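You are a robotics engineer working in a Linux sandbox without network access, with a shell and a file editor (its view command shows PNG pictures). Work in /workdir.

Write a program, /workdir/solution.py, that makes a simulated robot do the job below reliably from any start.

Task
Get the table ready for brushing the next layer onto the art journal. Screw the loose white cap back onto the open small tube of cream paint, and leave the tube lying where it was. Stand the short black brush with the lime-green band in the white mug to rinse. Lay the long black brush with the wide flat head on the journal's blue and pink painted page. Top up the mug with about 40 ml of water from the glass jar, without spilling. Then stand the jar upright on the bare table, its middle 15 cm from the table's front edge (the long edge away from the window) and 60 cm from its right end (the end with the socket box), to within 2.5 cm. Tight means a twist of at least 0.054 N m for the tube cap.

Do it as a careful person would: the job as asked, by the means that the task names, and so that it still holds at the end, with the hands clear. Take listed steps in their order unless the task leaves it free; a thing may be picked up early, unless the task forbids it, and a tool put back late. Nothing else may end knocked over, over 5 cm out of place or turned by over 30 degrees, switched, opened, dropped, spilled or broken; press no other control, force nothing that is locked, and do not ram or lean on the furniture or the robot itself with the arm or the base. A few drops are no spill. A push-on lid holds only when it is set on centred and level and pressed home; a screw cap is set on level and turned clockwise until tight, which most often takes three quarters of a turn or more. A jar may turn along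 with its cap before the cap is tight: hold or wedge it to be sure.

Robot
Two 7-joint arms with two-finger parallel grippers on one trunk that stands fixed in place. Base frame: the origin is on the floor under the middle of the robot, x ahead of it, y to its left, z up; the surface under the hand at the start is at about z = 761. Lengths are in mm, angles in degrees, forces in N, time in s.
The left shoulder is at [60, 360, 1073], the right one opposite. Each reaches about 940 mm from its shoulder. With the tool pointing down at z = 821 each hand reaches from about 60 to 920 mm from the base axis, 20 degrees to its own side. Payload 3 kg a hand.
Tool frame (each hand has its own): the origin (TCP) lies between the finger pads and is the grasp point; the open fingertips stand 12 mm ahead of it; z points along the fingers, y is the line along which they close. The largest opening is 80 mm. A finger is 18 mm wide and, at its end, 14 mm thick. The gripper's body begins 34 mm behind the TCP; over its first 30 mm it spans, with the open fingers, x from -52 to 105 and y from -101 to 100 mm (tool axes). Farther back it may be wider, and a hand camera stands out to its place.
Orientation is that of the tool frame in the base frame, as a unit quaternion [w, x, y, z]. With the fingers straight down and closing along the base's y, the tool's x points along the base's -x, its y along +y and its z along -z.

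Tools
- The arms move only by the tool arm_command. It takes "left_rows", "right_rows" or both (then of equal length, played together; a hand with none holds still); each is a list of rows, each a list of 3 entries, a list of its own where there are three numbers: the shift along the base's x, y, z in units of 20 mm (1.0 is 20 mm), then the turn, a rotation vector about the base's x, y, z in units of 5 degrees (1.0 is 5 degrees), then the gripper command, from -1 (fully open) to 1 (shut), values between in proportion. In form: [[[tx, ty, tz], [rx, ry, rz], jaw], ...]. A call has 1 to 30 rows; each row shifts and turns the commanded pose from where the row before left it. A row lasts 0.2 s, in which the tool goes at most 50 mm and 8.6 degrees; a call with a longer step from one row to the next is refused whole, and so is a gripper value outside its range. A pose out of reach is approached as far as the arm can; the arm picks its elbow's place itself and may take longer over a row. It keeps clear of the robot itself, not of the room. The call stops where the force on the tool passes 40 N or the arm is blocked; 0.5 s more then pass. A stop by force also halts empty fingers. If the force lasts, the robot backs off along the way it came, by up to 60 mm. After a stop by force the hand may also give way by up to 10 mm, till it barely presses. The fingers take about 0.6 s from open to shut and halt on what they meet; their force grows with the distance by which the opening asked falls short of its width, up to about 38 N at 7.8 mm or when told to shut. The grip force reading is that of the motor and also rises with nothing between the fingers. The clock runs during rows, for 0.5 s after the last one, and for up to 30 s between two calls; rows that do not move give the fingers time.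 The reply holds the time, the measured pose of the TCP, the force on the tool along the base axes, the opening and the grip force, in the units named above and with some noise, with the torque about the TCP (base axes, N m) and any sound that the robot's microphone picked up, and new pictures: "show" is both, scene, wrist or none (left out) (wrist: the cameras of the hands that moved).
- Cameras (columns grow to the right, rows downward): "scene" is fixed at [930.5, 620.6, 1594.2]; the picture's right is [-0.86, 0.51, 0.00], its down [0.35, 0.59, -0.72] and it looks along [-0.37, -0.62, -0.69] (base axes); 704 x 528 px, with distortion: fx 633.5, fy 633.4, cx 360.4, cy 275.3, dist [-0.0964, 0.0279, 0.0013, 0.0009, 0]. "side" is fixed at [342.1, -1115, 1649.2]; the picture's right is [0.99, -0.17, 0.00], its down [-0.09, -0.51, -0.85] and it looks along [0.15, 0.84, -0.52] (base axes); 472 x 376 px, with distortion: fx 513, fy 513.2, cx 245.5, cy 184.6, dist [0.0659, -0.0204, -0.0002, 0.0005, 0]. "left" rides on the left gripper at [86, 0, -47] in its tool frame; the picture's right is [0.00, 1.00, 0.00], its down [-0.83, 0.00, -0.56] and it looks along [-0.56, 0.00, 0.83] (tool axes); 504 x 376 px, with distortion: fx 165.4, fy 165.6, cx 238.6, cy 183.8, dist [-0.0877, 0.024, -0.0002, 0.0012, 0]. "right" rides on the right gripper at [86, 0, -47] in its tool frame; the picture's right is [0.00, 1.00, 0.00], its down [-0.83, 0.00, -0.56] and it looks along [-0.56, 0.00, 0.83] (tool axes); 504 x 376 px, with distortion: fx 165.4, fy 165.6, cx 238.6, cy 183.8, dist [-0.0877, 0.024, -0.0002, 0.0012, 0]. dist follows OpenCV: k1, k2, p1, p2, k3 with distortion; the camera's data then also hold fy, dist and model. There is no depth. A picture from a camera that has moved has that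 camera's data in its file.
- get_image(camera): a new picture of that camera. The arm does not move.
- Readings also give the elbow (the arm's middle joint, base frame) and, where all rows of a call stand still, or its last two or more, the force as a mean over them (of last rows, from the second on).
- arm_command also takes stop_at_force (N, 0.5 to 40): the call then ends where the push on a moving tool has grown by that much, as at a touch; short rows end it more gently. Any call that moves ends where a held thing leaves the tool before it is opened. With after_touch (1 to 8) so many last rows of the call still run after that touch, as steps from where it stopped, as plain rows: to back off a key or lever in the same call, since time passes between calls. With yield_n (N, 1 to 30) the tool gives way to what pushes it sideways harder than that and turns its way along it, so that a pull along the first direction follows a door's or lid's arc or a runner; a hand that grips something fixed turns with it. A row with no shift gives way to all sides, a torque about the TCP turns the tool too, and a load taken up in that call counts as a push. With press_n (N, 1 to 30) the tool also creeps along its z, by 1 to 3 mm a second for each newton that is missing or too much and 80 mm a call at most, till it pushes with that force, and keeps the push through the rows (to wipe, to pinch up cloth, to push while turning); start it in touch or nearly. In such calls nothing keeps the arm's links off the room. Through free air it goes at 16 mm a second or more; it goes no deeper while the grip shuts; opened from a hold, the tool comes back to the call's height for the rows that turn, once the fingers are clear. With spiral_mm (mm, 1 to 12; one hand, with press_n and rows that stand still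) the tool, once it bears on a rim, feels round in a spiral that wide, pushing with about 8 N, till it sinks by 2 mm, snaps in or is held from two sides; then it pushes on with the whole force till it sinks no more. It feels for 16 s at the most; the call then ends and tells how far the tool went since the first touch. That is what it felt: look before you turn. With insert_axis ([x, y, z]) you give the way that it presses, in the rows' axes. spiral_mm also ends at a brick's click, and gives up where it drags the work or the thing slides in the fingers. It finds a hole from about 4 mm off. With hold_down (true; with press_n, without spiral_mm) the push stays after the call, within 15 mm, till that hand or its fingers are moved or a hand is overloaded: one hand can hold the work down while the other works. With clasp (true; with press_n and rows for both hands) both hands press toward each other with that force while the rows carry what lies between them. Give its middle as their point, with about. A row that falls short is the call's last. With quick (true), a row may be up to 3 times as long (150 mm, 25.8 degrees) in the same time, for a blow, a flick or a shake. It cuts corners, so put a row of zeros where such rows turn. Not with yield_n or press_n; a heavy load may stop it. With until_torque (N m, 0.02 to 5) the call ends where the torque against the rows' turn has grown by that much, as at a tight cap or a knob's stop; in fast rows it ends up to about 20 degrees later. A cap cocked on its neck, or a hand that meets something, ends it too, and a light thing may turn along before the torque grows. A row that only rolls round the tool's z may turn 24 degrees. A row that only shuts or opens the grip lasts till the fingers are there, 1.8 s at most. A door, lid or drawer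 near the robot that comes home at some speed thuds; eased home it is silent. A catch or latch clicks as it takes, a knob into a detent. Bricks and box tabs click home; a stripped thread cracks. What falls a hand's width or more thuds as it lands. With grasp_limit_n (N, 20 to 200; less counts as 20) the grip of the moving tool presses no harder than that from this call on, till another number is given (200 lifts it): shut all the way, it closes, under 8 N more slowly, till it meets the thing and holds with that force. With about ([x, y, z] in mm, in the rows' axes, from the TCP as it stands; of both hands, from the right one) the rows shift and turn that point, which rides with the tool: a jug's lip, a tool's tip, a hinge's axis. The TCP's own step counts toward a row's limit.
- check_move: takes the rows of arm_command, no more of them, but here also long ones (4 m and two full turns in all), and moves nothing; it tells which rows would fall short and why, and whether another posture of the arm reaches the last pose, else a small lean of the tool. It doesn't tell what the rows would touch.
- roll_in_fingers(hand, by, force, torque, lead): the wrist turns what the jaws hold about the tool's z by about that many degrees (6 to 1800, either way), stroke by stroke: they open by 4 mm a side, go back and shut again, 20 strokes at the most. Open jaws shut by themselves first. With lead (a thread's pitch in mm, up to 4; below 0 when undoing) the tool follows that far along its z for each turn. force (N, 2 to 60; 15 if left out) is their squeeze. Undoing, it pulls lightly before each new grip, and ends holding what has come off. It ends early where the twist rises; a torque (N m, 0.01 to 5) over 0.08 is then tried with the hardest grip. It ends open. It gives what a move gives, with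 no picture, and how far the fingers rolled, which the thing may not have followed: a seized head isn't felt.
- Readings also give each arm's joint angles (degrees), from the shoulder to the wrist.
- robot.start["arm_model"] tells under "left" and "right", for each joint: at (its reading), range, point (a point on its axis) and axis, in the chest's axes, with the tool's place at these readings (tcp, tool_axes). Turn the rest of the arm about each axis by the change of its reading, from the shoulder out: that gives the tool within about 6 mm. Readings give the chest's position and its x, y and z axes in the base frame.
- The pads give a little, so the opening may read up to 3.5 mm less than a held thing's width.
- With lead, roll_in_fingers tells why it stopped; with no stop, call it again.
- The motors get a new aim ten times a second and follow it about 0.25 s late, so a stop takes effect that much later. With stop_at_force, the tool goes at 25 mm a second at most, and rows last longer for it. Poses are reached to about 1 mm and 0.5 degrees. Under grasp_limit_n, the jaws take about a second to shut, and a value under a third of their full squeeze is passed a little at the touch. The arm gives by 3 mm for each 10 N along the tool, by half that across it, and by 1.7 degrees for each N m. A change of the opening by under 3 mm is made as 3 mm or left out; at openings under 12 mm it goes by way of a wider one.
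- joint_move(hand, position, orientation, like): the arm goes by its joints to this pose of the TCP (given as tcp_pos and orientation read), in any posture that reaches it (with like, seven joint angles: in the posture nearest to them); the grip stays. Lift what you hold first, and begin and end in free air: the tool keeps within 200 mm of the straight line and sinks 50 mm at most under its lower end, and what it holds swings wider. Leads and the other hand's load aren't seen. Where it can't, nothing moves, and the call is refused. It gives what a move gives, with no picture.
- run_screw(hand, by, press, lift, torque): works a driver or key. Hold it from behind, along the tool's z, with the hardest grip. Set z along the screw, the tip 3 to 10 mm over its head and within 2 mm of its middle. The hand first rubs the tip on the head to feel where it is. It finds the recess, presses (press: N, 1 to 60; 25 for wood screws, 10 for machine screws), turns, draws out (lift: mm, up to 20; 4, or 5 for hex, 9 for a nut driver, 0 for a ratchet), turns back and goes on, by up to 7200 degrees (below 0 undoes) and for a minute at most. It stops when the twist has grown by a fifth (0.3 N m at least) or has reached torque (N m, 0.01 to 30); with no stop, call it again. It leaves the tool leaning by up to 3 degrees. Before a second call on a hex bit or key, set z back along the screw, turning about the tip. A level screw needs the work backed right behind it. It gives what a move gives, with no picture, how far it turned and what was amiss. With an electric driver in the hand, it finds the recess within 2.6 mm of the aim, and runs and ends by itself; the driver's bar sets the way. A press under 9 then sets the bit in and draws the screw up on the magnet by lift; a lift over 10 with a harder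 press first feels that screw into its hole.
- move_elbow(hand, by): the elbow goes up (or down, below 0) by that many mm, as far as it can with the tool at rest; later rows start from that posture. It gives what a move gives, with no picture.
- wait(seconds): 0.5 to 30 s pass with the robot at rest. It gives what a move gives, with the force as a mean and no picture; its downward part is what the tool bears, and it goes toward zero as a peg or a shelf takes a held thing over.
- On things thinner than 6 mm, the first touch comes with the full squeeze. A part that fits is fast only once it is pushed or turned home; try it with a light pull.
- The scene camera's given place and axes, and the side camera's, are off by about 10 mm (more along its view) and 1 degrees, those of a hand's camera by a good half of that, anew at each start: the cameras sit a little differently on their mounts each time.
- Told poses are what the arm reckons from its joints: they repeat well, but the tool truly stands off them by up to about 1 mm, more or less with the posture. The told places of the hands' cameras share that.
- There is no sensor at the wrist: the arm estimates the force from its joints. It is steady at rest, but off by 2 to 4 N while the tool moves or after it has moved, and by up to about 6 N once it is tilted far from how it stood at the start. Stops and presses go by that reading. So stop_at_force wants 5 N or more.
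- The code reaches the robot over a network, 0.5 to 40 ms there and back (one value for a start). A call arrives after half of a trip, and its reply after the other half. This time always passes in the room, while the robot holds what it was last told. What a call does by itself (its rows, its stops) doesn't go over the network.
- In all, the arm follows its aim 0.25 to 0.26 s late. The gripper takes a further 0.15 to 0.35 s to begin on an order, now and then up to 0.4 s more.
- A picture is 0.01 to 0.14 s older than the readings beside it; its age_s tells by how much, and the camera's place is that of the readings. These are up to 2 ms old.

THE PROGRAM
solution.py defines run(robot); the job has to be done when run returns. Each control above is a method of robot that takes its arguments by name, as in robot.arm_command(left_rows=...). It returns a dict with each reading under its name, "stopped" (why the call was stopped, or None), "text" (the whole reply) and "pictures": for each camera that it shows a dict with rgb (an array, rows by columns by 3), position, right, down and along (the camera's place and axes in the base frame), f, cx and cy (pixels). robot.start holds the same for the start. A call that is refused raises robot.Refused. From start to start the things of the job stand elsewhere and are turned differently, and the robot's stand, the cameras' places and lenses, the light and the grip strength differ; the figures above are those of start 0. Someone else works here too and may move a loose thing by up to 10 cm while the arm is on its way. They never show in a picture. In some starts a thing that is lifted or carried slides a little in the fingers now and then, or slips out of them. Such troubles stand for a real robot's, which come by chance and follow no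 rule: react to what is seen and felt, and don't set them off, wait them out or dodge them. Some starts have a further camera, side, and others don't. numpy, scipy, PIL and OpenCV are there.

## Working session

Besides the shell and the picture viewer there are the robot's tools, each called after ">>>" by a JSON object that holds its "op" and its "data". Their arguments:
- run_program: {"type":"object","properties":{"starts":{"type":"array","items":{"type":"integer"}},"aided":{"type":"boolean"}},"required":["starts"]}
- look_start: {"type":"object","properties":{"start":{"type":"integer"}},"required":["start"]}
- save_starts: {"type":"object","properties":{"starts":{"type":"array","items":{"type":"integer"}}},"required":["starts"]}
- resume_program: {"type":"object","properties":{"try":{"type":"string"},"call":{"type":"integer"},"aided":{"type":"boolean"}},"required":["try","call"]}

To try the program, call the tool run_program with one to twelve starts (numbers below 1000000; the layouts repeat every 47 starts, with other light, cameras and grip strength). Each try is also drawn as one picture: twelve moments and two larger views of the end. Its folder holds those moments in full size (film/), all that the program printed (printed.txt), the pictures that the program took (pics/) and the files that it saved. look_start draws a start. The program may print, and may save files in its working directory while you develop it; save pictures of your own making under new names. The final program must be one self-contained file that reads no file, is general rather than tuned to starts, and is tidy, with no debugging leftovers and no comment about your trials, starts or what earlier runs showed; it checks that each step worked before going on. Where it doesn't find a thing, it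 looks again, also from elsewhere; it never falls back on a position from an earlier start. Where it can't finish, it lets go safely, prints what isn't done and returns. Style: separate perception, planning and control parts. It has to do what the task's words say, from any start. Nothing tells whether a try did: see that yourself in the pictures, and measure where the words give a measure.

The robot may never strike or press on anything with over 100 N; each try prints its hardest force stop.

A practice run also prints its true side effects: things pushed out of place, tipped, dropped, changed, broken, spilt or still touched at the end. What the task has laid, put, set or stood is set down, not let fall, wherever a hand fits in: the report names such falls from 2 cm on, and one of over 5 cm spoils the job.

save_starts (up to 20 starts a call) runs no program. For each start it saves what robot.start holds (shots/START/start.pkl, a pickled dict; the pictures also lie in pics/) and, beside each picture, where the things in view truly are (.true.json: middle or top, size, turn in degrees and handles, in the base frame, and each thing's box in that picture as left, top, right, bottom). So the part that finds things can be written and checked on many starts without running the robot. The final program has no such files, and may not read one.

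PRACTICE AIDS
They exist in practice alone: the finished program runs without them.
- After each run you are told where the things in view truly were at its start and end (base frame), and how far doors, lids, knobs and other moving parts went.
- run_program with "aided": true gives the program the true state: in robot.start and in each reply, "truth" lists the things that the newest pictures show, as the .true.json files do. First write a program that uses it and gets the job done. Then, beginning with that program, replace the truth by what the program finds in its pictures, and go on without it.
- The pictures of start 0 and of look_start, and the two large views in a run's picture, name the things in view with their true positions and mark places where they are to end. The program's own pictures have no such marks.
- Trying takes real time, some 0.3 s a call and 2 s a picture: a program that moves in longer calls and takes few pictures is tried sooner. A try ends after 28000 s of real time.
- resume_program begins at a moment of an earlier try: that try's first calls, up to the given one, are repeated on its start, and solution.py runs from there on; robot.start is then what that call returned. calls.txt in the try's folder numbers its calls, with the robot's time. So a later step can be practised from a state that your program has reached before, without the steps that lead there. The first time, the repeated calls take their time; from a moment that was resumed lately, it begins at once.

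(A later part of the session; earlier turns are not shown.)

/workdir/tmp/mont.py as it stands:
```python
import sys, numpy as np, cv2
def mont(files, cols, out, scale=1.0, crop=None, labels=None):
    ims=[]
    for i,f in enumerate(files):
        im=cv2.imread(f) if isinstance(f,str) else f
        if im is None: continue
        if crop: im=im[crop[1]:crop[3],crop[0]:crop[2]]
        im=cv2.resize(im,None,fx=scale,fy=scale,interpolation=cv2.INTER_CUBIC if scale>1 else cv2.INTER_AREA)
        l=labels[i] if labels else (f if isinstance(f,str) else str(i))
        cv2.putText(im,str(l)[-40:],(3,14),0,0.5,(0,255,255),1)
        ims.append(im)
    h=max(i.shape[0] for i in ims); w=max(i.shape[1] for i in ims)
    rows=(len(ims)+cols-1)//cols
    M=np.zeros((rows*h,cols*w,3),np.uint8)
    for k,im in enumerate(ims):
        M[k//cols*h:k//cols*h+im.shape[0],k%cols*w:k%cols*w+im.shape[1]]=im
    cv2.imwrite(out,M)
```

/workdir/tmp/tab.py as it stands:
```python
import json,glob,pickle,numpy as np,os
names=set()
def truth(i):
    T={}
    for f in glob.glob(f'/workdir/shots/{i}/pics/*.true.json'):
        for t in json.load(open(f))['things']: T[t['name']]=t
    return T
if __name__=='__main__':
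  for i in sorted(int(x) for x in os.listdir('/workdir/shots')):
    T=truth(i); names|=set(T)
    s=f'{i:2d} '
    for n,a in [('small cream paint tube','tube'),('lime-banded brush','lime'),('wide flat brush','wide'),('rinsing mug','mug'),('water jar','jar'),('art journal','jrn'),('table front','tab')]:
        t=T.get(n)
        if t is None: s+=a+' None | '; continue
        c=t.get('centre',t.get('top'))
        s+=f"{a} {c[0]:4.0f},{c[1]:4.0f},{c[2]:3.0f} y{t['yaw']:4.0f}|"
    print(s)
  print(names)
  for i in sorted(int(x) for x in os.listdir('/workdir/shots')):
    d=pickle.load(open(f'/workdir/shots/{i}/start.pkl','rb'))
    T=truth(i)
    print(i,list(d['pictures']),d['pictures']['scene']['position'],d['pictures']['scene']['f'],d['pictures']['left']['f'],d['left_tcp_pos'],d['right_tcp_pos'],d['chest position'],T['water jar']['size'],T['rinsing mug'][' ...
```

```bash
cd /workdir/tmp; python3 -c "
from tab import *
for i in range(34):
    T=truth(i)
    for n in ['tube cap','nozzle cap','painted page','lime-banded brush bristles','pink grid ruler']:
        if n in T: print(i,T[n])
T=truth(2)
for n in T: print(T[n])
" | cut -c1-330 | head -90
```

```text
1 {'name': 'tube cap', 'centre': [793.0, 208.0, 779.0], 'size': [31.0, 31.0, 19.0], 'yaw': 100.0, 'tilt': 83, 'foot_top_z': [762.0, 795.0], 'box': [227, 169, 239, 181]}
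1 {'name': 'nozzle cap', 'centre': [824.0, 250.0, 783.0], 'size': [24.0, 24.0, 38.0], 'yaw': -82.0, 'tilt': 85, 'foot_top_z': [769.0, 796.0], 'box': [244, 179, 253, 192]}
1 {'name': 'painted page', 'centre': [717.0, 72.0, 771.0], 'handles': [[636.0, 141.0, 771.0]], 'moves': 'turns', 'axis': [1.0, 0.02, 0.0], 'pivot': [719.0, 0.0, 770.0], 'now': -0.0, 'shut_open': [0.0, 180.0], 'box': [133, 99, 213, 184]}
1 {'name': 'pink grid ruler', 'centre': [574.0, 179.0, 762.0], 'size': [338.0, 42.0, 3.0], 'yaw': -91.0, 'tilt': 0, 'foot_top_z': [761.0, 764.0], 'box': [131, 67, 301, 95]}
2 {'name': 'tube cap', 'centre': [743.0, 208.0, 779.0], 'size': [31.0, 31.0, 19.0], 'yaw': 100.0, 'tilt': 83, 'foot_top_z': [762.0, 795.0], 'box': [256, 163, 268, 177]}
2 {'name': 'nozzle cap', 'centre': [774.0, 251.0, 783.0], 'size': [24.0, 24.0, 38.0], 'yaw': -82.0, 'tilt': 85, 'foot_top_z': [769.0, 796.0], 'box': [272, 175, 282, 188]}
2 {'name': 'painted page', 'centre': [667.0, 73.0, 771.0], 'handles': [[586.0, 141.0, 771.0]], 'moves': 'turns', 'axis': [1.0, 0.02, 0.0], 'pivot': [669.0, 0.0, 770.0], 'now': -0.0, 'shut_open': [0.0, 180.0], 'box': [162, 87, 238, 178]}
2 {'name': 'pink grid ruler', 'centre': [524.0, 179.0, 762.0], 'size': [338.0, 42.0, 3.0], 'yaw': -91.0, 'tilt': 0, 'foot_top_z': [761.0, 764.0], 'box': [163, 52, 345, 83]}
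3 {'name': 'tube cap', 'centre': [743.0, 258.0, 779.0], 'size': [31.0, 31.0, 19.0], 'yaw': 100.0, 'tilt': 83, 'foot_top_z': [762.0, 795.0], 'box': [234, 173, 246, 184]}
3 {'name': 'painted page', 'centre': [667.0, 122.0, 771.0], 'handles': [[586.0, 191.0, 771.0]], 'moves': 'turns', 'axis': [1.0, 0.02, 0.0], 'pivot': [669.0, 50.0, 770.0], 'now': -0.0, 'shut_open': [0.0, 180.0], 'box': [154, 113, 221, 185]}
3 {'name': 'pink grid ruler', 'centre': [524.0, 229.0, 762.0], 'size': [338.0, 42.0, 3.0], 'yaw': -91.0, 'tilt': 0, 'foot_top_z': [761.0, 764.0], 'box': [155, 85, 302, 109]}
4 {'name': 'tube cap', 'centre': [743.0, 258.0, 779.0], 'size': [31.0, 31.0, 19.0], 'yaw': 100.0, 'tilt': 83, 'foot_top_z': [762.0, 795.0], 'box': [244, 189, 255, 200]}
4 {'name': 'painted page', 'centre': [667.0, 122.0, 771.0], 'handles': [[586.0, 191.0, 771.0]], 'moves': 'turns', 'axis': [1.0, 0.02, 0.0], 'pivot': [669.0, 50.0, 770.0], 'now': -0.0, 'shut_open': [0.0, 180.0], 'box': [172, 137, 231, 200]}
4 {'name': 'pink grid ruler', 'centre': [524.0, 229.0, 762.0], 'size': [338.0, 42.0, 3.0], 'yaw': -91.0, 'tilt': 0, 'foot_top_z': [761.0, 764.0], 'box': [172, 113, 308, 133]}
5 {'name': 'tube cap', 'centre': [743.0, 258.0, 779.0], 'size': [31.0, 31.0, 19.0], 'yaw': 100.0, 'tilt': 83, 'foot_top_z': [762.0, 795.0], 'box': [215, 177, 228, 188]}
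5 {'name': 'pink grid ruler', 'centre': [524.0, 229.0, 762.0], 'size': [338.0, 42.0, 3.0], 'yaw': -91.0, 'tilt': 0, 'foot_top_z': [761.0, 764.0], 'box': [125, 84, 282, 110]}
6 {'name': 'tube cap', 'centre': [793.0, 158.0, 779.0], 'size': [31.0, 31.0, 19.0], 'yaw': 100.0, 'tilt': 83, 'foot_top_z': [762.0, 795.0], 'box': [247, 197, 257, 209]}
6 {'name': 'painted page', 'centre': [717.0, 22.0, 771.0], 'handles': [[636.0, 91.0, 771.0]], 'moves': 'turns', 'axis': [1.0, 0.02, 0.0], 'pivot': [719.0, -50.0, 770.0], 'now': -0.0, 'shut_open': [0.0, 180.0], 'box': [171, 144, 232, 209]}
6 {'name': 'pink grid ruler', 'centre': [574.0, 129.0, 762.0], 'size': [338.0, 42.0, 3.0], 'yaw': -91.0, 'tilt': 0, 'foot_top_z': [761.0, 764.0], 'box': [172, 119, 314, 139]}
7 {'name': 'tube cap', 'centre': [450.0, 40.0, 769.0], 'size': [36.0, 36.0, 19.0], 'yaw': -90.0, 'tilt': 0, 'foot_top_z': [760.0, 779.0], 'box': [158, 72, 179, 92]}
7 {'name': 'painted page', 'centre': [717.0, 122.0, 771.0], 'handles': [[636.0, 191.0, 771.0]], 'moves': 'turns', 'axis': [1.0, 0.02, 0.0], 'pivot': [719.0, 50.0, 770.0], 'now': -0.0, 'shut_open': [0.0, 180.0], 'box': [186, 152, 244, 213]}
7 {'name': 'pink grid ruler', 'centre': [574.0, 229.0, 762.0], 'size': [338.0, 42.0, 3.0], 'yaw': -91.0, 'tilt': 0, 'foot_top_z': [761.0, 764.0], 'box': [187, 128, 326, 146]}
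8 {'name': 'painted page', 'centre': [667.0, 73.0, 771.0], 'handles': [[586.0, 141.0, 771.0]], 'moves': 'turns', 'axis': [1.0, 0.02, 0.0], 'pivot': [669.0, 0.0, 770.0], 'now': -0.0, 'shut_open': [0.0, 180.0], 'box': [190, 119, 248, 187]}
8 {'name': 'pink grid ruler', 'centre': [524.0, 179.0, 762.0], 'size': [338.0, 42.0, 3.0], 'yaw': -91.0, 'tilt': 0, 'foot_top_z': [761.0, 764.0], 'box': [192, 92, 332, 114]}
9 {'name': 'tube cap', 'centre': [450.0, -10.0, 769.0], 'size': [36.0, 36.0, 19.0], 'yaw': -90.0, 'tilt': 0, 'foot_top_z': [760.0, 779.0], 'box': [84, -3, 114, 30]}
9 {'name': 'pink grid ruler', 'centre': [574.0, 179.0, 762.0], 'size': [338.0, 42.0, 3.0], 'yaw': -91.0, 'tilt': 0, 'foot_top_z': [761.0, 764.0], 'box': [132, 75, 285, 100]}
10 {'name': 'pink grid ruler', 'centre': [574.0, 179.0, 762.0], 'size': [338.0, 42.0, 3.0], 'yaw': -91.0, 'tilt': 0, 'foot_top_z': [761.0, 764.0], 'box': [135, 128, 284, 151]}
11 {'name': 'tube cap', 'centre': [743.0, 158.0, 779.0], 'size': [31.0, 31.0, 19.0], 'yaw': 100.0, 'tilt': 83, 'foot_top_z': [762.0, 795.0], 'box': [234, 145, 246, 156]}
11 {'name': 'nozzle cap', 'centre': [780.0, 240.0, 783.0], 'size': [24.0, 24.0, 38.0], 'yaw': -90.0, 'tilt': 85, 'foot_top_z': [769.0, 796.0], 'box': [264, 157, 273, 170]}
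11 {'name': 'painted page', 'centre': [667.0, 23.0, 771.0], 'handles': [[586.0, 91.0, 771.0]], 'moves': 'turns', 'axis': [1.0, 0.02, 0.0], 'pivot': [669.0, -50.0, 770.0], 'now': -0.0, 'shut_open': [0.0, 180.0], 'box': [147, 73, 220, 159]}
12 {'name': 'tube cap', 'centre': [400.0, -60.0, 769.0], 'size': [36.0, 36.0, 19.0], 'yaw': -90.0, 'tilt': 0, 'foot_top_z': [760.0, 779.0], 'box': [99, -12, 126, 7]}
13 {'name': 'tube cap', 'centre': [793.0, 258.0, 779.0], 'size': [31.0, 31.0, 19.0], 'yaw': 100.0, 'tilt': 83, 'foot_top_z': [762.0, 795.0], 'box': [214, 187, 225, 199]}
13 {'name': 'nozzle cap', 'centre': [824.0, 300.0, 783.0], 'size': [24.0, 24.0, 38.0], 'yaw': -82.0, 'tilt': 85, 'foot_top_z': [769.0, 796.0], 'box': [230, 197, 238, 208]}
13 {'name': 'pink grid ruler', 'centre': [574.0, 229.0, 762.0], 'size': [338.0, 42.0, 3.0], 'yaw': -91.0, 'tilt': 0, 'foot_top_z': [761.0, 764.0], 'box': [127, 99, 278, 125]}
14 {'name': 'tube cap', 'centre': [743.0, 258.0, 779.0], 'size': [31.0, 31.0, 19.0], 'yaw': 100.0, 'tilt': 83, 'foot_top_z': [762.0, 795.0], 'box': [216, 168, 227, 178]}
14 {'name': 'nozzle cap', 'centre': [774.0, 300.0, 783.0], 'size': [24.0, 24.0, 38.0], 'yaw': -82.0, 'tilt': 85, 'foot_top_z': [769.0, 796.0], 'box': [231, 177, 239, 187]}
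14 {'name': 'pink grid ruler', 'centre': [524.0, 229.0, 762.0], 'size': [338.0, 42.0, 3.0], 'yaw': -91.0, 'tilt': 0, 'foot_top_z': [761.0, 764.0], 'box': [138, 85, 274, 108]}
15 {'name': 'tube cap', 'centre': [743.0, 258.0, 779.0], 'size': [31.0, 31.0, 19.0], 'yaw': 100.0, 'tilt': 83, 'foot_top_z': [762.0, 795.0], 'box': [215, 162, 228, 175]}
15 {'name': 'nozzle cap', 'centre': [780.0, 340.0, 783.0], 'size': [24.0, 24.0, 38.0], 'yaw': -90.0, 'tilt': 85, 'foot_top_z': [769.0, 796.0], 'box': [247, 175, 256, 186]}
15 {'name': 'pink grid ruler', 'centre': [524.0, 229.0, 762.0], 'size': [338.0, 42.0, 3.0], 'yaw': -91.0, 'tilt': 0, 'foot_top_z': [761.0, 764.0], 'box': [123, 65, 282, 92]}
16 {'name': 'tube cap', 'centre': [743.0, 358.0, 779.0], 'size': [31.0, 31.0, 19.0], 'yaw': 100.0, 'tilt': 83, 'foot_top_z': [762.0, 795.0], 'box': [265, 202, 276, 213]}
16 {'name': 'painted page', 'centre': [667.0, 223.0, 771.0], 'handles': [[586.0, 291.0, 771.0]], 'moves': 'turns', 'axis': [1.0, 0.02, 0.0], 'pivot': [669.0, 150.0, 770.0], 'now': -0.0, 'shut_open': [0.0, 180.0], 'box': [195, 151, 253, 212]}
16 {'name': 'pink grid ruler', 'centre': [524.0, 329.0, 762.0], 'size': [338.0, 42.0, 3.0], 'yaw': -91.0, 'tilt': 0, 'foot_top_z': [761.0, 764.0], 'box': [198, 127, 335, 147]}
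17 {'name': 'painted page', 'centre': [667.0, 73.0, 771.0], 'handles': [[586.0, 141.0, 771.0]], 'moves': 'turns', 'axis': [1.0, 0.02, 0.0], 'pivot': [669.0, 0.0, 770.0], 'now': -0.0, 'shut_open': [0.0, 180.0], 'box': [169, 128, 229, 194]}
17 {'name': 'lime-banded brush bristles', 'centre': [649.0, -232.0, 765.0], 'moves': 'turns', 'axis': [-0.48, 0.88, 0.0], 'pivot': [645.0, -235.0, 765.0], 'now': 0.1, 'shut_open': [-45.0, 45.0]}
17 {'name': 'pink grid ruler', 'centre': [524.0, 179.0, 762.0], 'size': [338.0, 42.0, 3.0], 'yaw': -91.0, 'tilt': 0, 'foot_top_z': [761.0, 764.0], 'box': [170, 104, 305, 124]}
18 {'name': 'tube cap', 'centre': [793.0, 158.0, 779.0], 'size': [31.0, 31.0, 19.0], 'yaw': 100.0, 'tilt': 83, 'foot_top_z': [762.0, 795.0], 'box': [207, 169, 219, 180]}
18 {'name': 'nozzle cap', 'centre': [830.0, 240.0, 783.0], 'size': [24.0, 24.0, 38.0], 'yaw': -90.0, 'tilt': 85, 'foot_top_z': [769.0, 796.0], 'box': [237, 181, 245, 192]}
18 {'name': 'pink grid ruler', 'centre': [574.0, 129.0, 762.0], 'size': [338.0, 42.0, 3.0], 'yaw': -91.0, 'tilt': 0, 'foot_top_z': [761.0, 764.0], 'box': [120, 77, 268, 104]}
19 {'name': 'tube cap', 'centre': [743.0, 258.0, 779.0], 'size': [31.0, 31.0, 19.0], 'yaw': 100.0, 'tilt': 83, 'foot_top_z': [762.0, 795.0], 'box': [237, 162, 249, 175]}
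19 {'name': 'nozzle cap', 'centre': [774.0, 300.0, 783.0], 'size': [24.0, 24.0, 38.0], 'yaw': -82.0, 'tilt': 85, 'foot_top_z': [769.0, 796.0], 'box': [254, 174, 263, 186]}
19 {'name': 'painted page', 'centre': [667.0, 122.0, 771.0], 'handles': [[586.0, 191.0, 771.0]], 'moves': 'turns', 'axis': [1.0, 0.02, 0.0], 'pivot': [669.0, 50.0, 770.0], 'now': -0.0, 'shut_open': [0.0, 180.0], 'box': [147, 92, 222, 177]}
19 {'name': 'pink grid ruler', 'centre': [524.0, 229.0, 762.0], 'size': [338.0, 42.0, 3.0], 'yaw': -91.0, 'tilt': 0, 'foot_top_z': [761.0, 764.0], 'box': [147, 60, 315, 88]}
20 {'name': 'lime-banded brush bristles', 'centre': [738.0, -167.0, 765.0], 'moves': 'turns', 'axis': [-0.22, -0.98, 0.0], 'pivot': [743.0, -168.0, 765.0], 'now': 0.1, 'shut_open': [-45.0, 45.0]}
20 {'name': 'pink grid ruler', 'centre': [524.0, 229.0, 762.0], 'size': [338.0, 42.0, 3.0], 'yaw': -91.0, 'tilt': 0, 'foot_top_z': [761.0, 764.0], 'box': [168, 96, 294, 116]}
21 {'name': 'tube cap', 'centre': [743.0, 258.0, 779.0], 'size': [31.0, 31.0, 19.0], 'yaw': 100.0, 'tilt': 83, 'foot_top_z': [762.0, 795.0], 'box': [226, 153, 237, 163]}
21 {'name': 'pink grid ruler', 'centre': [524.0, 229.0, 762.0], 'size': [338.0, 42.0, 3.0], 'yaw': -91.0, 'tilt': 0, 'foot_top_z': [761.0, 764.0], 'box': [149, 65, 287, 90]}
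22 {'name': 'pink grid ruler', 'centre': [574.0, 229.0, 762.0], 'size': [338.0, 42.0, 3.0], 'yaw': -91.0, 'tilt': 0, 'foot_top_z': [761.0, 764.0], 'box': [160, 93, 299, 115]}
23 {'name': 'pink grid ruler', 'centre': [524.0, 229.0, 762.0], 'size': [338.0, 42.0, 3.0], 'yaw': -91.0, 'tilt': 0, 'foot_top_z': [761.0, 764.0], 'box': [154, 95, 296, 118]}
24 {'name': 'tube cap', 'centre': [450.0, -10.0, 769.0], 'size': [36.0, 36.0, 19.0], 'yaw': -90.0, 'tilt': 0, 'foot_top_z': [760.0, 779.0], 'box': [132, 73, 154, 94]}
24 {'name': 'pink grid ruler', 'centre': [574.0, 179.0, 762.0], 'size': [338.0, 42.0, 3.0], 'yaw': -91.0, 'tilt': 0, 'foot_top_z': [761.0, 764.0], 'box': [164, 130, 304, 148]}
25 {'name': 'tube cap', 'centre': [743.0, 258.0, 779.0], 'size': [31.0, 31.0, 19.0], 'yaw': 100.0, 'tilt': 83, 'foot_top_z': [762.0, 795.0], 'box': [232, 161, 246, 174]}
25 {'name': 'nozzle cap', 'centre': [780.0, 340.0, 783.0], 'size': [24.0, 24.0, 38.0], 'yaw': -90.0, 'tilt': 85, 'foot_top_z': [769.0, 796.0], 'box': [267, 175, 277, 188]}
25 {'name': 'painted page', 'centre': [667.0, 123.0, 771.0], 'handles': [[586.0, 191.0, 771.0]], 'moves': 'turns', 'axis': [1.0, 0.02, 0.0], 'pivot': [669.0, 50.0, 770.0], 'now': -0.0, 'shut_open': [0.0, 180.0], 'box': [130, 80, 216, 176]}
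25 {'name': 'pink grid ruler', 'centre': [524.0, 229.0, 762.0], 'size': [338.0, 42.0, 3.0], 'yaw': -91.0, 'tilt': 0, 'foot_top_z': [761.0, 764.0], 'box': [129, 42, 319, 77]}
26 {'name': 'pink grid ruler', 'centre': [574.0, 129.0, 762.0], 'size': [338.0, 42.0, 3.0], 'yaw': -91.0, 'tilt': 0, 'foot_top_z': [761.0, 764.0], 'box': [172, 108, 291, 126]}
27 {'name': 'pink grid ruler', 'centre': [524.0, 229.0, 762.0], 'size': [338.0, 42.0, 3.0], 'yaw': -91.0, 'tilt': 0, 'foot_top_z': [761.0, 764.0], 'box': [172, 125, 309, 144]}
28 {'name': 'tube cap', 'centre': [450.0, -60.0, 769.0], 'size': [36.0, 36.0, 19.0], 'yaw': -90.0, 'tilt': 0, 'foot_top_z': [760.0, 779.0], 'box': [137, 85, 157, 104]}
28 {'name': 'painted page', 'centre': [717.0, 22.0, 771.0], 'handles': [[636.0, 91.0, 771.0]], 'moves': 'turns', 'axis': [1.0, 0.02, 0.0], 'pivot': [719.0, -50.0, 770.0], 'now': -0.0, 'shut_open': [0.0, 180.0], 'box': [166, 158, 223, 215]}
28 {'name': 'pink grid ruler', 'centre': [574.0, 129.0, 762.0], 'size': [338.0, 42.0, 3.0], 'yaw': -91.0, 'tilt': 0, 'foot_top_z': [761.0, 764.0], 'box': [166, 136, 296, 154]}
29 {'name': 'tube cap', 'centre': [743.0, 208.0, 779.0], 'size': [31.0, 31.0, 19.0], 'yaw': 100.0, 'tilt': 83, 'foot_top_z': [762.0, 795.0], 'box': [224, 188, 237, 201]}
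29 {'name': 'painted page', 'centre': [667.0, 73.0, 771.0], 'handles': [[586.0, 141.0, 771.0]], 'moves': 'turns', 'axis': [1.0, 0.02, 0.0], 'pivot': [669.0, 0.0, 770.0], 'now': -0.0, 'shut_open': [0.0, 180.0], 'box': [134, 124, 211, 202]}
29 {'name': 'pink grid ruler', 'centre': [524.0, 179.0, 762.0], 'size': [338.0, 42.0, 3.0], 'yaw': -91.0, 'tilt': 0, 'foot_top_z': [761.0, 764.0], 'box': [132, 93, 297, 120]}
30 {'name': 'pink grid ruler', 'centre': [524.0, 429.0, 762.0], 'size': [338.0, 42.0, 3.0], 'yaw': -91.0, 'tilt': 0, 'foot_top_z': [761.0, 764.0], 'box': [174, 123, 299, 141]}
31 {'name': 'tube cap', 'centre': [450.0, -10.0, 769.0], 'size': [36.0, 36.0, 19.0], 'yaw': -90.0, 'tilt': 0, 'foot_top_z': [760.0, 779.0], 'box': [119, 67, 144, 89]}
31 {'name': 'painted page', 'centre': [717.0, 72.0, 771.0], 'handles': [[636.0, 141.0, 771.0]], 'moves': 'turns', 'axis': [1.0, 0.02, 0.0], 'pivot': [719.0, 0.0, 770.0], 'now': -0.0, 'shut_open': [0.0, 180.0], 'box': [157, 154, 223, 219]}
31 {'name': 'pink grid ruler', 'centre': [574.0, 179.0, 762.0], 'size': [338.0, 42.0, 3.0], 'yaw': -91.0, 'tilt': 0, 'foot_top_z': [761.0, 764.0], 'box': [155, 128, 307, 150]}
33 {'name': 'tube cap', 'centre': [450.0, -10.0, 769.0], 'size': [36.0, 36.0, 19.0], 'yaw': -90.0, 'tilt': 0, 'foot_top_z': [760.0, 779.0], 'box': [129, 79, 148, 98]}
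33 {'name': 'pink grid ruler', 'centre': [574.0, 179.0, 762.0], 'size': [338.0, 42.0, 3.0], 'yaw': -91.0, 'tilt': 0, 'foot_top_z': [761.0, 764.0], 'box': [157, 128, 282, 146]}
{'name': 'small cream paint tube', 'centre': [430.0, 130.0, 772.0], 'size': [46.0, 35.0, 132.0], 'yaw': -90.0, 'tilt': 82, 'foot_top_z': [746.0, 798.0], 'box': [213, -10, 241, 47]}
{'name': 'lime-banded brush', 'centre': [638.0, -21.0, 766.0], 'size': [163.0, 12.0, 10.0], 'yaw': 1.0, 'tilt': 1, 'foot_top_z': [760.0, 772.0], 'box': [150, 85, 176, 159]}
{'name': 'rinsing mug', 'centre': [874.0, -20.0, 810.0], 'size': [86.0, 119.0, 97.0], 'yaw': -89.0, 'tilt': 0, 'foot_top_z': [761.0, 858.0], 'box': [154, 188, 196, 235]}
{'name': 'wide flat brush', 'centre': [534.0, -258.0, 767.0], 'size': [214.0, 19.0, 12.0], 'yaw': 52.0, 'tilt': 1, 'foot_top_z': [760.0, 774.0], 'box': [-45, 23, 98, 114]}
{'name': 'art journal', 'centre': [667.0, 72.0, 766.0], 'size': [148.0, 210.0, 9.0], 'yaw': -89.0, 'tilt': 0, 'foot_top_z': [761.0, 771.0], 'box': [163, 87, 238, 164]}
{'name': 'water jar', 'centre': [689.0, -269.0, 825.0], 'size': [73.0, 71.0, 128.0], 'yaw': 54.0, 'tilt': 0, 'foot_top_z': [761.0, 889.0], 'box': [-2, 134, 92, 185]}
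{'name': 'table front', 'top': [345.0, 50.0, 760.0], 'size': [1400.0, 230.0], 'yaw': -90.0}
{'name': 'clip lever', 'centre': [670.0, 151.0, 777.0], 'moves': 'turns', 'axis': [-1.0, -0.02, 0.0], 'pivot': [670.0, 156.0, 770.0], 'now': -1.5, 'shut_open': [-31.0, 30.0], 'box': [233, 129, 252, 152]}
{'name': 'bulldog clip', 'centre': [669.0, 160.0, 769.0], 'size': [44.0, 51.0, 16.0], 'yaw': -89.0, 'tilt': 0, 'foot_top_z': [761.0, 777.0], 'box': [237, 127, 252, 150]}
{'name': 'painted page', 'centre': [667.0, 73.0, 771.0], 'handles': [[586.0, 141.0, 771.0]], 'moves': 'turns', 'axis': [1.0, 0.02, 0.0], 'pivot': [669.0, 0.0, 770.0], 'now': -0.0, 'shut_open': [0.0, 180.0], 'box': [162, 87, 238, 178]}
{'name': 'large pink paint tube', 'centre': [682.0, 237.0, 774.0], 'size': [58.0, 35.0, 166.0], 'yaw': -82.0, 'tilt': 85, 'foot_top_z': [749.0, 799.0], 'box': [260, 106, 289, 177]}
```

View /workdir/tmp/m2.png

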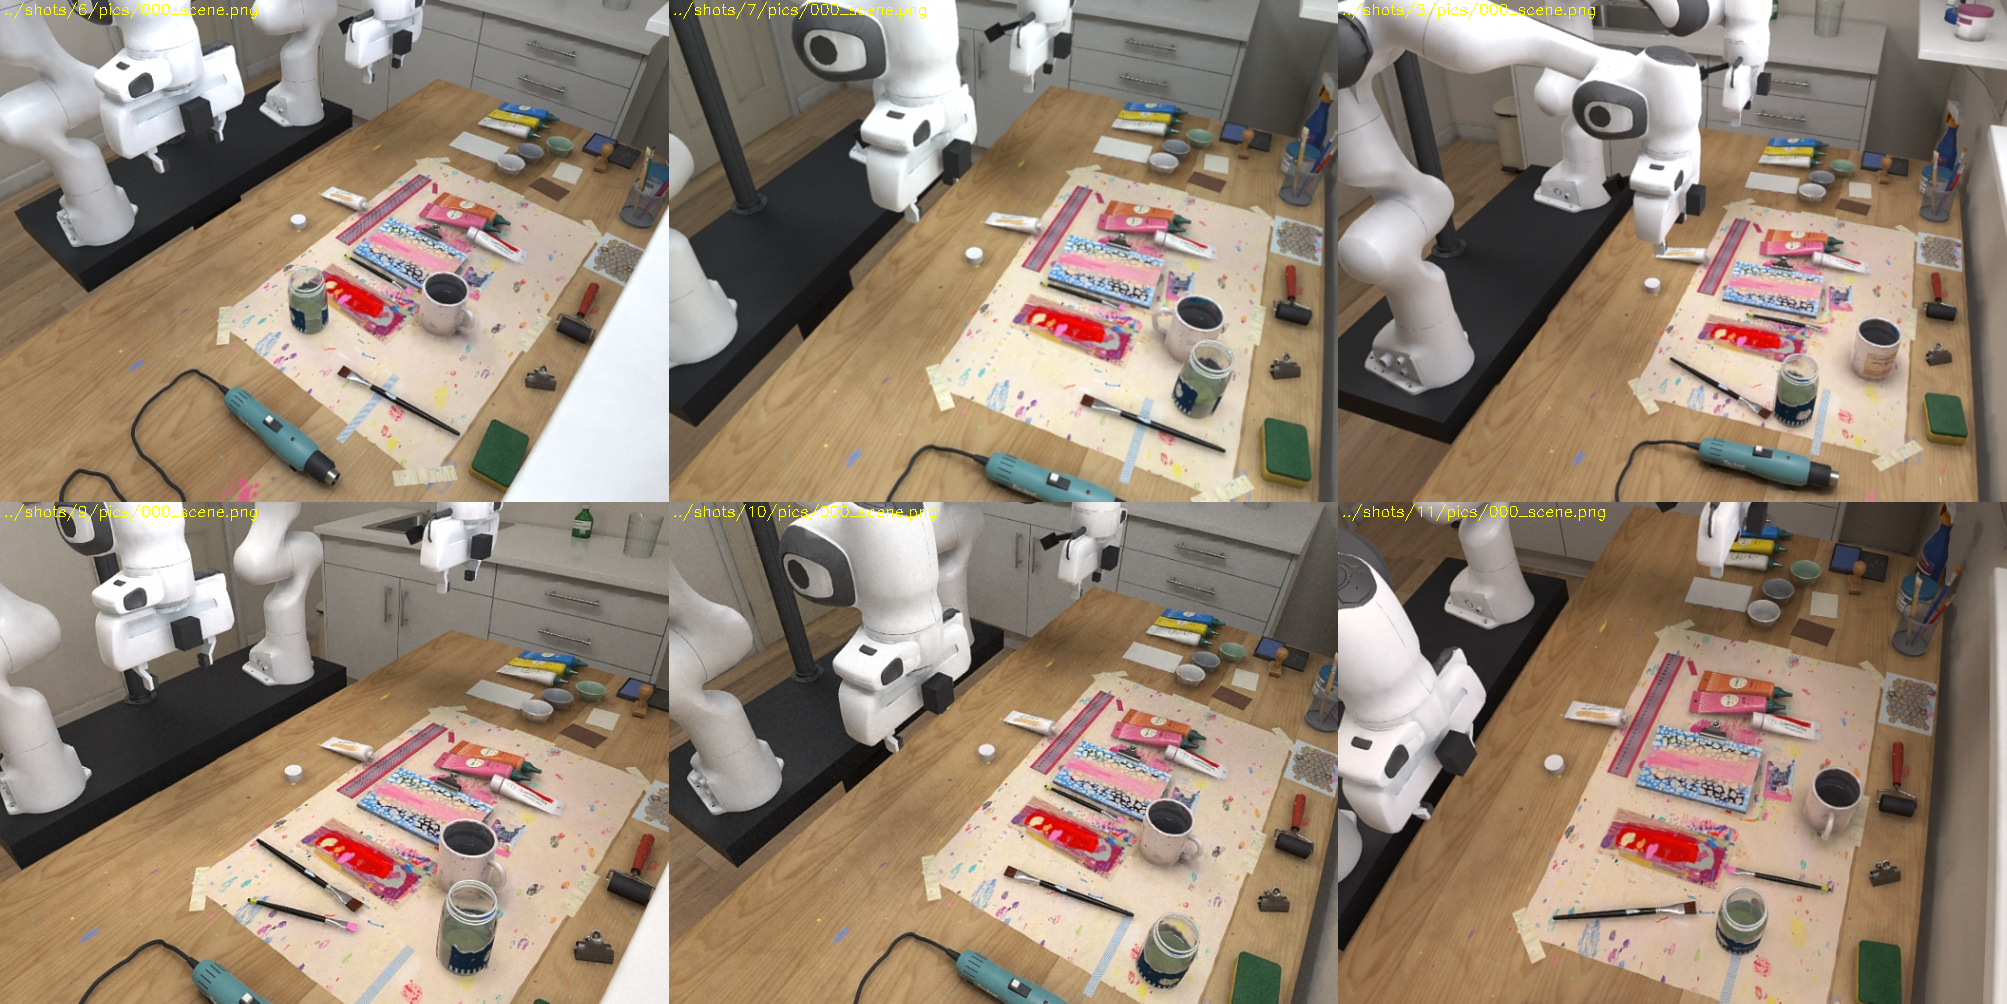

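```bash
mkdir -p /workdir/dev; cd /workdir; cat > dev/base.py <<'E'
import numpy as np, pickle
from scipy.spatial.transform import Rotation as Rot
def unit(v):
    v=np.asarray(v,float); return v/np.linalg.norm(v)
def rot(axis,deg): return Rot.from_rotvec(unit(axis)*np.radians(deg)).as_matrix()
def q2R(q): return Rot.from_quat([q[1],q[2],q[3],q[0]]).as_matrix()
def R2q(R):
    x,y,z,w=Rot.from_matrix(R).as_quat(); return [float(w),float(x),float(y),float(z)]
DOWN=np.array([[-1.,0,0],[0,1,0],[0,0,-1]])
def toolR(yaw=0,pitch=0,roll=0):
    # pitch>0: fingers lean forward (heading yaw)
    return rot([0,0,1],yaw)@rot([0,1,0],-pitch)@DOWN@rot([0,0,1],roll)
class Bot:
    def __init__(s,robot):
        s.r=robot; s.last=robot.start; s.jaw={'left':-1,'right':-1}; s.log=[]
    def pose(s,h): return np.array(s.last[h+'_tcp_pos'],float),q2R(s.last[h+'_orientation'])
    def rows(s,h,p,R,jaw,step=40,turn=8,n=None):
        p0,R0=s.pose(h); d=np.asarray(p,float)-p0; w=np.degrees(Rot.from_matrix(R@R0.T).as_rotvec())
        n=n or max(1,int(np.ceil(max(np.linalg.norm(d)/step,np.linalg.norm(w)/turn))))
        return [[list(d/n/20),list(w/n/5),jaw]]*n
    def move(s,h,p,R=None,jaw=None,step=40,turn=8,**k):
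        if R is None: R=s.pose(h)[1]
        if jaw is not None: s.jaw[h]=jaw
        rows=s.rows(h,p,R,s.jaw[h],step,turn)
        for i in range(0,len(rows),30):
            s.last=s.r.arm_command(**{h+'_rows':rows[i:i+30]},**k)
            if s.last['stopped']: print('STOP',s.last['stopped']); break
        q,Q=s.pose(h)
        print(h,'move',np.round(p),'err',np.round(q-p,1),round(np.degrees(Rot.from_matrix(Q@R.T).magnitude()),2),s.last[h+'_joint angles'],'t',s.last['t'])
        return s.last
    def grip(s,h,jaw,**k):
        s.jaw[h]=jaw
        s.last=s.r.arm_command(**{h+'_rows':[[[0,0,0],[0,0,0],jaw]]},**k)
        print(h,'grip',s.last[h+'_grip_width'],s.last[h+'_grip_force'])
    def pic(s,cam,name):
        r=s.r.get_image(camera=cam)
        d=dict(r); 
        for k,v in s.last.items():
            if k not in d: d[k]=v
        pickle.dump(d,open(name+'.pkl','wb'))
        return r
E
cat dev/base.py > solution.py; cat >> solution.py <<'E'
def run(robot):
    import os,time
    print(os.getcwd(), os.listdir('.'), os.path.exists('/workdir/dev/base.py'))
    print([m for m in dir(robot) if not m.startswith('__')])
    b=Bot(robot)
    print(robot.start.keys())
    for t in robot.start['truth']: print(t)
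    b.move('left',[430,180,860],toolR()); print(b.last['text']); r=b.pic('left','tube_a'); print(r.keys()); print(r['text'])
    b.move('left',[450,180,815],toolR()); b.pic('left','tube_b')
    b.move('left',[430,180,815],toolR(180-90)); b.pic('left','tube_c')
    b.move('left',[450,180,900],toolR(90))
    b.move('left',[500,250,1100],toolR())
    b.move('right',[400,40,900],toolR())
    b.move('right',[420,40,815],toolR()); b.pic('right','cap_a')
    b.move('right',[420,40,1000],toolR()); b.pic('right','cap_b')
    b.move('right',[400,-500,1000],toolR(-60)); b.pic('right','edge_a')
    b.move('right',[700,-100,1050],toolR(20)); b.pic('right','jar_a')
    b.move('right',[780,-65,900],toolR(20,60)); b.pic('right','jar_b')
    b.move('right',[770,-68,840],toolR(20,85)); b.pic('right','jar_c')
    b.move('right',[770,-68,980],toolR(20,60)); 
    b.move('right',[820,-50,980],toolR(20,30)); b.pic('right','jar_d')
    b.move('right',[800,60,980],toolR(25,35)); b.pic('right','mug_a')
    b.move('right',[650,30,980],toolR()); 
    b.move('right',[650,30,850],toolR()); b.pic('right','lime_a')
    b.move('right',[650,30,1000],toolR()); 
    b.move('right',[780,-200,1000],toolR()); 
    b.move('right',[780,-200,880],toolR()); b.pic('right','wide_a')
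    b.pic('scene','scene_a')
    print(robot.check_move(right_rows=[[[20,0,0],[0,0,0],-1]]))
    print(robot.wait(seconds=1)['text'])
E
```

```text
(no output)
```

>>> {"op": "run_program", "data": {"starts": [0], "aided": true}}

```text
start 0: the program ran to its end; ended at 39 s after 36 calls; force stops 0; side effects: none; picture: runs/003_start0/film.png
truly, at the start (base frame, mm): small cream paint tube middle [430.0, 180.0, 772.0], turned -90.0 degrees; lime-banded brush middle [638.0, 29.0, 766.0], turned 1.0 degrees; rinsing mug middle [902.0, 108.0, 810.0], turned -10.0 degrees; wide flat brush middle [841.0, -218.0, 767.0], turned 156.0 degrees; art journal middle [667.0, 122.0, 766.0], turned -89.0 degrees; water jar middle [872.0, -33.0, 825.0], turned 26.0 degrees; table front top [345.0, 100.0, 760.0], turned -90.0 degrees; heat tool switch middle [736.0, -371.0, 816.0], slid to 0.0 (shut 0.0, open 12.0); wide flat brush bristles middle [736.0, -171.0, 766.0], turned to 0.1 degrees (shut -45.0, open 45.0); heat tool middle [742.0, -371.0, 786.0], turned 2.0 degrees; red paint dab middle [663.0, -71.0, 765.0], slid to -0.0 (shut 0.0, open 1.0); pink paint dab middle [636.0, -71.0, 765.0], slid to -0.0 (shut 0.0, open 1.0); peach paint dab middle [615.0, -68.0, 765.0], slid to -0.0 (shut 0.0, open 1.0); paint palette middle [659.0, -56.0, 762.0], turned -92.0 degrees; cream paint dab middle [589.0, -62.0, 765.0], slid to -0.0 (shut 0.0, open 1.0); clip lever middle [670.0, 201.0, 777.0], turned to -1.5 degrees (shut -31.0, open 30.0)
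truly, at the end (base frame, mm): small cream paint tube middle [430.0, 180.0, 772.0], turned -90.0 degrees; lime-banded brush middle [638.0, 29.0, 766.0], turned 1.0 degrees; rinsing mug middle [902.0, 108.0, 810.0], turned -10.0 degrees; wide flat brush middle [841.0, -218.0, 767.0], turned 156.0 degrees; art journal middle [667.0, 122.0, 766.0], turned -89.0 degrees; water jar middle [872.0, -33.0, 825.0], turned 26.0 degrees; table front top [345.0, 100.0, 760.0], turned -90.0 degrees; wide flat brush bristles middle [736.0, -171.0, 766.0], turned to 0.1 degrees (shut -45.0, open 45.0); heat tool switch middle [736.0, -371.0, 816.0], slid to 0.0 (shut 0.0, open 12.0); heat tool middle [742.0, -371.0, 786.0], turned 2.0 degrees; red paint dab middle [663.0, -71.0, 765.0], slid to -0.0 (shut 0.0, open 1.0); paint palette middle [659.0, -56.0, 762.0], turned -92.0 degrees; pink paint dab middle [636.0, -71.0, 765.0], slid to -0.0 (shut 0.0, open 1.0); peach paint dab middle [615.0, -68.0, 765.0], slid to -0.0 (shut 0.0, open 1.0); cream paint dab middle [589.0, -62.0, 765.0], slid to -0.0 (shut 0.0, open 1.0); lime-banded brush bristles middle [725.0, 31.0, 765.0], turned to 0.1 degrees (shut -45.0, open 45.0)
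truly, parts that move: heat tool switch slides from 0 (shut) to 12 (open) mm: 0 at the start, 0 to 0 on the way, 0 at the end; wide flat brush bristles turns from -45 (shut) to 45 (open) degrees: 0.1 at the start, 0.1 to 0.1 on the way, 0.1 at the end; red paint dab slides from 0 (shut) to 1 (open) mm: -0 at the start, -0 to -0 on the way, -0 at the end; pink paint dab slides from 0 (shut) to 1 (open) mm: -0 at the start, -0 to -0 on the way, -0 at the end; peach paint dab slides from 0 (shut) to 1 (open) mm: -0 at the start, -0 to -0 on the way, -0 at the end; cream paint dab slides from 0 (shut) to 1 (open) mm: -0 at the start, -0 to -0 on the way, -0 at the end; clip lever turns from -31 (shut) to 30 (open) degrees: -1.5 at the start, -31 to -1.5 on the way, -1.5 at the end; painted page turns from 0 (shut) to 180 (open) degrees: -0 at the start, -0 to -0 on the way, -0 at the end
: -89.0, 'tilt': 0, 'foot_top_z': [761.0, 771.0]}, {'name': 'water jar', 'centre': [872.0, -33.0, 825.0], 'size': [73.0, 71.0, 128.0], 'yaw': 26.0, 'tilt': 0, 'foot_top_z': [761.0, 889.0]}, {'name': 'table front', 'top': [345.0, 100.0, 760.0], 'size': [1400.0, 230.0], 'yaw': -90.0}, {'name': 'wide flat brush bristles', 'centre': [736.0, -171.0, 766.0], 'moves': 'turns', 'axis': [-0.41, -0.91, 0.0], 'pivot': [743.0, -174.0, 766.0], 'now': 0.1, 'shut_open': [-45.0, 45.0]}, {'name': 'heat tool switch', 'centre': [736.0, -371.0, 816.0], 'handles': [[736.0, -371.0, 818.0]], 'moves': 'slides', 'axis': [1.0, 0.03, 0.0], 'now': 0.0, 'shut_open': [0.0, 12.0]}, {'name': 'heat tool', 'centre': [742.0, -371.0, 786.0], 'size': [254.0, 51.0, 53.0], 'yaw': 2.0, 'tilt': 0, 'foot_top_z': [760.0, 812.0]}, {'name': 'red paint dab', 'centre': [663.0, -71.0, 765.0], 'moves': 'slides', 'axis': [0.0, 0.0, -1.0],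 'now': -0.0, 'shut_open': [0.0, 1.0]}, {'name': 'paint palette', 'centre': [659.0, -56.0, 762.0], 'size': [96.0, 226.0, 2.0], 'yaw': -92.0, 'tilt': 0, 'foot_top_z': [761.0, 763.0]}, {'name': 'pink paint dab', 'centre': [636.0, -71.0, 765.0], 'moves': 'slides', 'axis': [0.0, 0.0, -1.0], 'now': -0.0, 'shut_open': [0.0, 1.0]}, {'name': 'peach paint dab', 'centre': [615.0, -68.0, 765.0], 'moves': 'slides', 'axis': [0.0, 0.0, -1.0], 'now': -0.0, 'shut_open': [0.0, 1.0]}, {'name': 'cream paint dab', 'centre': [589.0, -62.0, 765.0], 'moves': 'slides', 'axis': [0.0, 0.0, -1.0], 'now': -0.0, 'shut_open': [0.0, 1.0]}, {'name': 'lime-banded brush bristles', 'centre': [725.0, 31.0, 765.0], 'moves': 'turns', 'axis': [-0.03, 1.0, 0.0], 'pivot': [720.0, 31.0, 765.0], 'now': 0.1, 'shut_open': [-45.0, 45.0]}], 'pictures': {}}
t: 39.1
left_tcp_pos: [500.7, 249.7, 1100.0]
left_orientation: [0.003, -0.002, 1.0, -0.002]
left_ft_force: [1.9, -0.6, -0.3]
left_mean force: [1.85, -0.55, -0.3]
left_wrist_torque: [0.14, 0.09, 0.19]
left_grip_width: 80.2
left_grip_force: 0.0
left_joint angles: [31.4, -18.3, -16.1, 133.3, -5.4, 64.1, 18.7]
left_elbow: [50.9, 392.1, 1397.8]
right_tcp_pos: [780.2, -200.2, 880.1]
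right_orientation: [-0.001, 0.0, 1.0, 0.0]
right_ft_force: [1.5, 1.1, 0.7]
right_mean force: [1.46, 1.15, 0.68]
right_wrist_torque: [-0.25, 0.2, -0.08]
right_grip_width: 80.2
right_grip_force: 0.0
right_joint angles: [12.7, 46.2, -0.3, 77.6, 0.2, 56.3, 12.4]
right_elbow: [337.9, -298.0, 1232.0]
chest position: [0.0, -0.1, 1073.1]
chest axes: [[1.0, 0.0, 0.0], [0.0, 1.0, 0.0], [0.0, 0.0, 1.0]]
```

```bash
cd /workdir; ls runs/003_start0 runs/003_start0/pics | head -70; cut -c1-260 runs/003_start0/printed.txt | grep -v "^{'name" | head -90; cat runs/003_start0/calls.txt | cut -c1-150| head -8
```

```text
runs/003_start0:
calls.txt
cap_a.pkl
cap_b.pkl
edge_a.pkl
film
film.png
jar_a.pkl
jar_b.pkl
jar_c.pkl
jar_d.pkl
lime_a.pkl
mug_a.pkl
pics
printed.txt
scene_a.pkl
solution.py
tube_a.pkl
tube_b.pkl
tube_c.pkl
wide_a.pkl

runs/003_start0/pics:
000_left.json
000_left.png
000_right.json
000_right.png
000_scene.json
000_scene.png
000_side.json
000_side.png
002_left.json
002_left.png
004_left.json
004_left.png
007_left.json
007_left.png
013_right.json
013_right.png
015_right.json
015_right.png
018_right.json
018_right.png
020_right.json
020_right.png
023_right.json
023_right.png
025_right.json
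025_right.png
028_right.json
028_right.png
030_right.json
030_right.png
034_right.json
034_right.png
039_right.json
039_right.png
040_scene.json
040_scene.png
/workdir/runs/003_start0 ['.link', 'solution.py', 'printed.txt', 'pics'] True
['Refused', '_answer', '_n', 'start']
dict_keys(['stopped', 'text', 't', 'left_tcp_pos', 'left_orientation', 'left_ft_force', 'left_wrist_torque', 'left_grip_width', 'left_grip_force', 'left_joint angles', 'left_elbow', 'right_tcp_pos', 'right_orientation', 'right_ft_force', 'right_wrist_torque', 
left move [430 180 860] err [-0.6  0.3  0. ] 0.11 [11.0, 2.1, 14.7, 154.4, -1.5, 23.6, 27.1] t 2.5
t: 2.5
left_tcp_pos: [429.4, 180.3, 860.0]
left_orientation: [0.0, 0.0, 1.0, 0.001]
left_ft_force: [0.1, 2.0, 0.7]
left_wrist_torque: [-0.07, 0.0, 0.14]
left_grip_width: 80.2
left_grip_force: 0.0
left_joint angles: [11.0, 2.1, 14.7, 154.4, -1.5, 23.6, 27.1]
left_elbow: [146.0, 322.0, 1385.9]
right_tcp_pos: [660.8, -216.2, 1125.8]
right_orientation: [0.001, 0.0, 1.0, 0.0]
right_ft_force: [0.2, 0.6, -0.2]
right_wrist_torque: [-0.08, -0.07, -0.01]
right_grip_width: 80.2
right_grip_force: 0.2
right_joint angles: [9.0, 10.5, 4.9, 96.9, -1.0, 72.6, 14.1]
right_elbow: [196.0, -331.1, 1369.1]
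left joints allow a turn about the tool's z of: [230.0, -90.0]
chest position: [-0.2, 0.0, 1073.1]
chest axes: [[1.0, 0.0, 0.0002], [0.0, 1.0, -0.0001], [-0.0002, 0.0001, 1.0]]
dict_keys(['stopped', 'text', 'taken', 'truth', 'pictures'])
taken
left move [450 180 815] err [0.5 0.3 0.3] 0.11 [11.4, 12.7, 11.7, 150.1, -8.4, 17.8, 30.8] t 3.5
left move [430 180 815] err [0.  0.3 0.6] 0.37 [29.9, 10.4, -3.4, 153.7, 2.3, 15.6, 114.3] t 6.5
left move [450 180 900] err [-0.3 -0.2 -0.6] 0.27 [29.4, -2.0, -4.6, 150.5, -0.4, 31.7, 115.0] t 7.7
left move [ 500  250 1100] err [0.3 0.2 0.3] 0.49 [31.6, -18.4, -16.3, 133.3, -5.4, 64.1, 18.4] t 10.6
right move [400  40 900] err [-0.3 -0.2 -0.2] 0.2 [29.6, 12.0, 19.8, 132.2, -7.0, 36.7, 54.8] t 13.3
right move [420  40 815] err [ 0.6 -0.1  0.5] 0.0 [31.5, 25.0, 15.3, 128.8, -13.8, 27.6, 57.6] t 14.5
right move [ 420   40 1000] err [-0.3  0.3 -0.1] 0.11 [27.5, 3.4, 20.7, 125.8, -1.6, 51.0, 49.2] t 16.2
right move [ 400 -500 1000] err [ 0.1 -0.1  0. ] 0.27 [-11.4, -26.7, -11.5, 156.6, -6.3, 50.0, 42.4] t 19.6
right move [ 700 -100 1050] err [ 0.6 -0.2 -0.4] 0.33 [15.4, 27.2, 8.6, 84.0, -4.4, 69.4, 4.6] t 22.8
right move [780 -65 900] err [-0.1  0.3 -1.3] 0.26 [34.0, 50.1, -16.3, 101.1, -7.2, -30.4, 18.7] t 25.1
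right move [770 -68 840] err [ 9.7  3.  56.5] 23.07 [33.6, 51.2, -14.9, 100.8, -3.5, -32.8, 15.1] t 25.9
right move [770 -68 980] err [-0.7  0.1 -0.3] 0.3 [33.8, 37.9, -14.6, 107.8, -6.0, -24.7, 14.1] t 27.2
right move [820 -50 980] err [ 0.5 -0.4 -0.1] 0.38 [17.3, 42.3, 6.1, 80.4, -9.1, 27.5, 7.8] t 28.7
right move [800  60 980] err [ 0.8 -0.3  0.1] 0.25 [26.4, 47.7, 4.3, 73.0, -12.6, 24.9, 13.1] t 29.9
right move [650  30 980] err [-0.7  0.2 -0.4] 0.34 [30.4, 32.8, 3.9, 85.3, -2.1, 61.8, 34.6] t 31.6
right move [650  30 850] err [0.1 0.9 0.9] 0.2 [30.8, 43.1, 3.3, 87.9, -3.1, 49.0, 35.2] t 33.0
right move [ 650   30 1000] err [ 0.4 -0.4 -1. ] 0.62 [30.4, 32.2, 3.9, 83.1, -2.2, 65.1, 35.1] t 34.4
right move [ 780 -200 1000] err [-0.3  0.6 -0.3] 0.54 [12.7, 38.4, -0.2, 73.0, 0.3, 68.3, 12.0] t 36.3
right move [ 780 -200  880] err [0.4 0.  0.4] 0.11 [12.7, 46.2, -0.3, 77.5, 0.2, 56.4, 12.4] t 37.4
{'stopped': None, 'text': 'right hand would fall short: row 1 (row 1: the arm is stretched; short by 330.0 mm and 0.0 degrees; no clear posture reaches the last pose from here)', 'right hand would fall short': 'row 1 (row 1: the arm is stretched; short by 330.
t: 39.1
left_tcp_pos: [500.7, 249.7, 1100.0]
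left_orientation: [0.003, -0.002, 1.0, -0.002]
left_ft_force: [1.9, -0.6, -0.3]
left_mean force: [1.85, -0.55, -0.3]
left_wrist_torque: [0.14, 0.09, 0.19]
left_grip_width: 80.2
left_grip_force: 0.0
left_joint angles: [31.4, -18.3, -16.1, 133.3, -5.4, 64.1, 18.7]
left_elbow: [50.9, 392.1, 1397.8]
right_tcp_pos: [780.2, -200.2, 880.1]
right_orientation: [-0.001, 0.0, 1.0, 0.0]
right_ft_force: [1.5, 1.1, 0.7]
right_mean force: [1.46, 1.15, 0.68]
right_wrist_torque: [-0.25, 0.2, -0.08]
right_grip_width: 80.2
right_grip_force: 0.0
right_joint angles: [12.7, 46.2, -0.3, 77.6, 0.2, 56.3, 12.4]
right_elbow: [337.9, -298.0, 1232.0]
chest position: [0.0, -0.1, 1073.1]
chest axes: [[1.0, 0.0, 0.0], [0.0, 1.0, 0.0], [0.0, 0.0, 1.0]]
1 2.5 s arm_command
2 2.6 s get_image
3 3.5 s arm_command
4 3.6 s get_image
5 6.5 s arm_command
6 6.5 s get_image
7 7.7 s arm_command
8 10.6 s arm_command
```

```bash
cd /workdir/tmp; cat > v.py <<'E'
import pickle,cv2,sys,numpy as np
from mont import mont
def ld(f):
    d=pickle.load(open(f,'rb')); c=list(d['pictures'])[0]; return d,d['pictures'][c]
def bgr(f): return np.ascontiguousarray(ld(f)[1]['rgb'][:,:,::-1])
E
python3 -c "
from v import *
r='../runs/003_start0/'
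n=['tube_a','tube_b','tube_c','cap_a']
mont([bgr(r+x+'.pkl') for x in n],2,'m1.png',2,crop=(0,0,504,330),labels=n)
n=['jar_a','jar_b','jar_d','mug_a']
mont([bgr(r+x+'.pkl') for x in n],2,'m2.png',2,crop=(0,0,504,330),labels=n)
n=['lime_a','wide_a','cap_b','edge_a']
mont([bgr(r+x+'.pkl') for x in n],2,'m3.png',2,crop=(0,0,504,330),labels=n)
"
```

```text
(no output)
```

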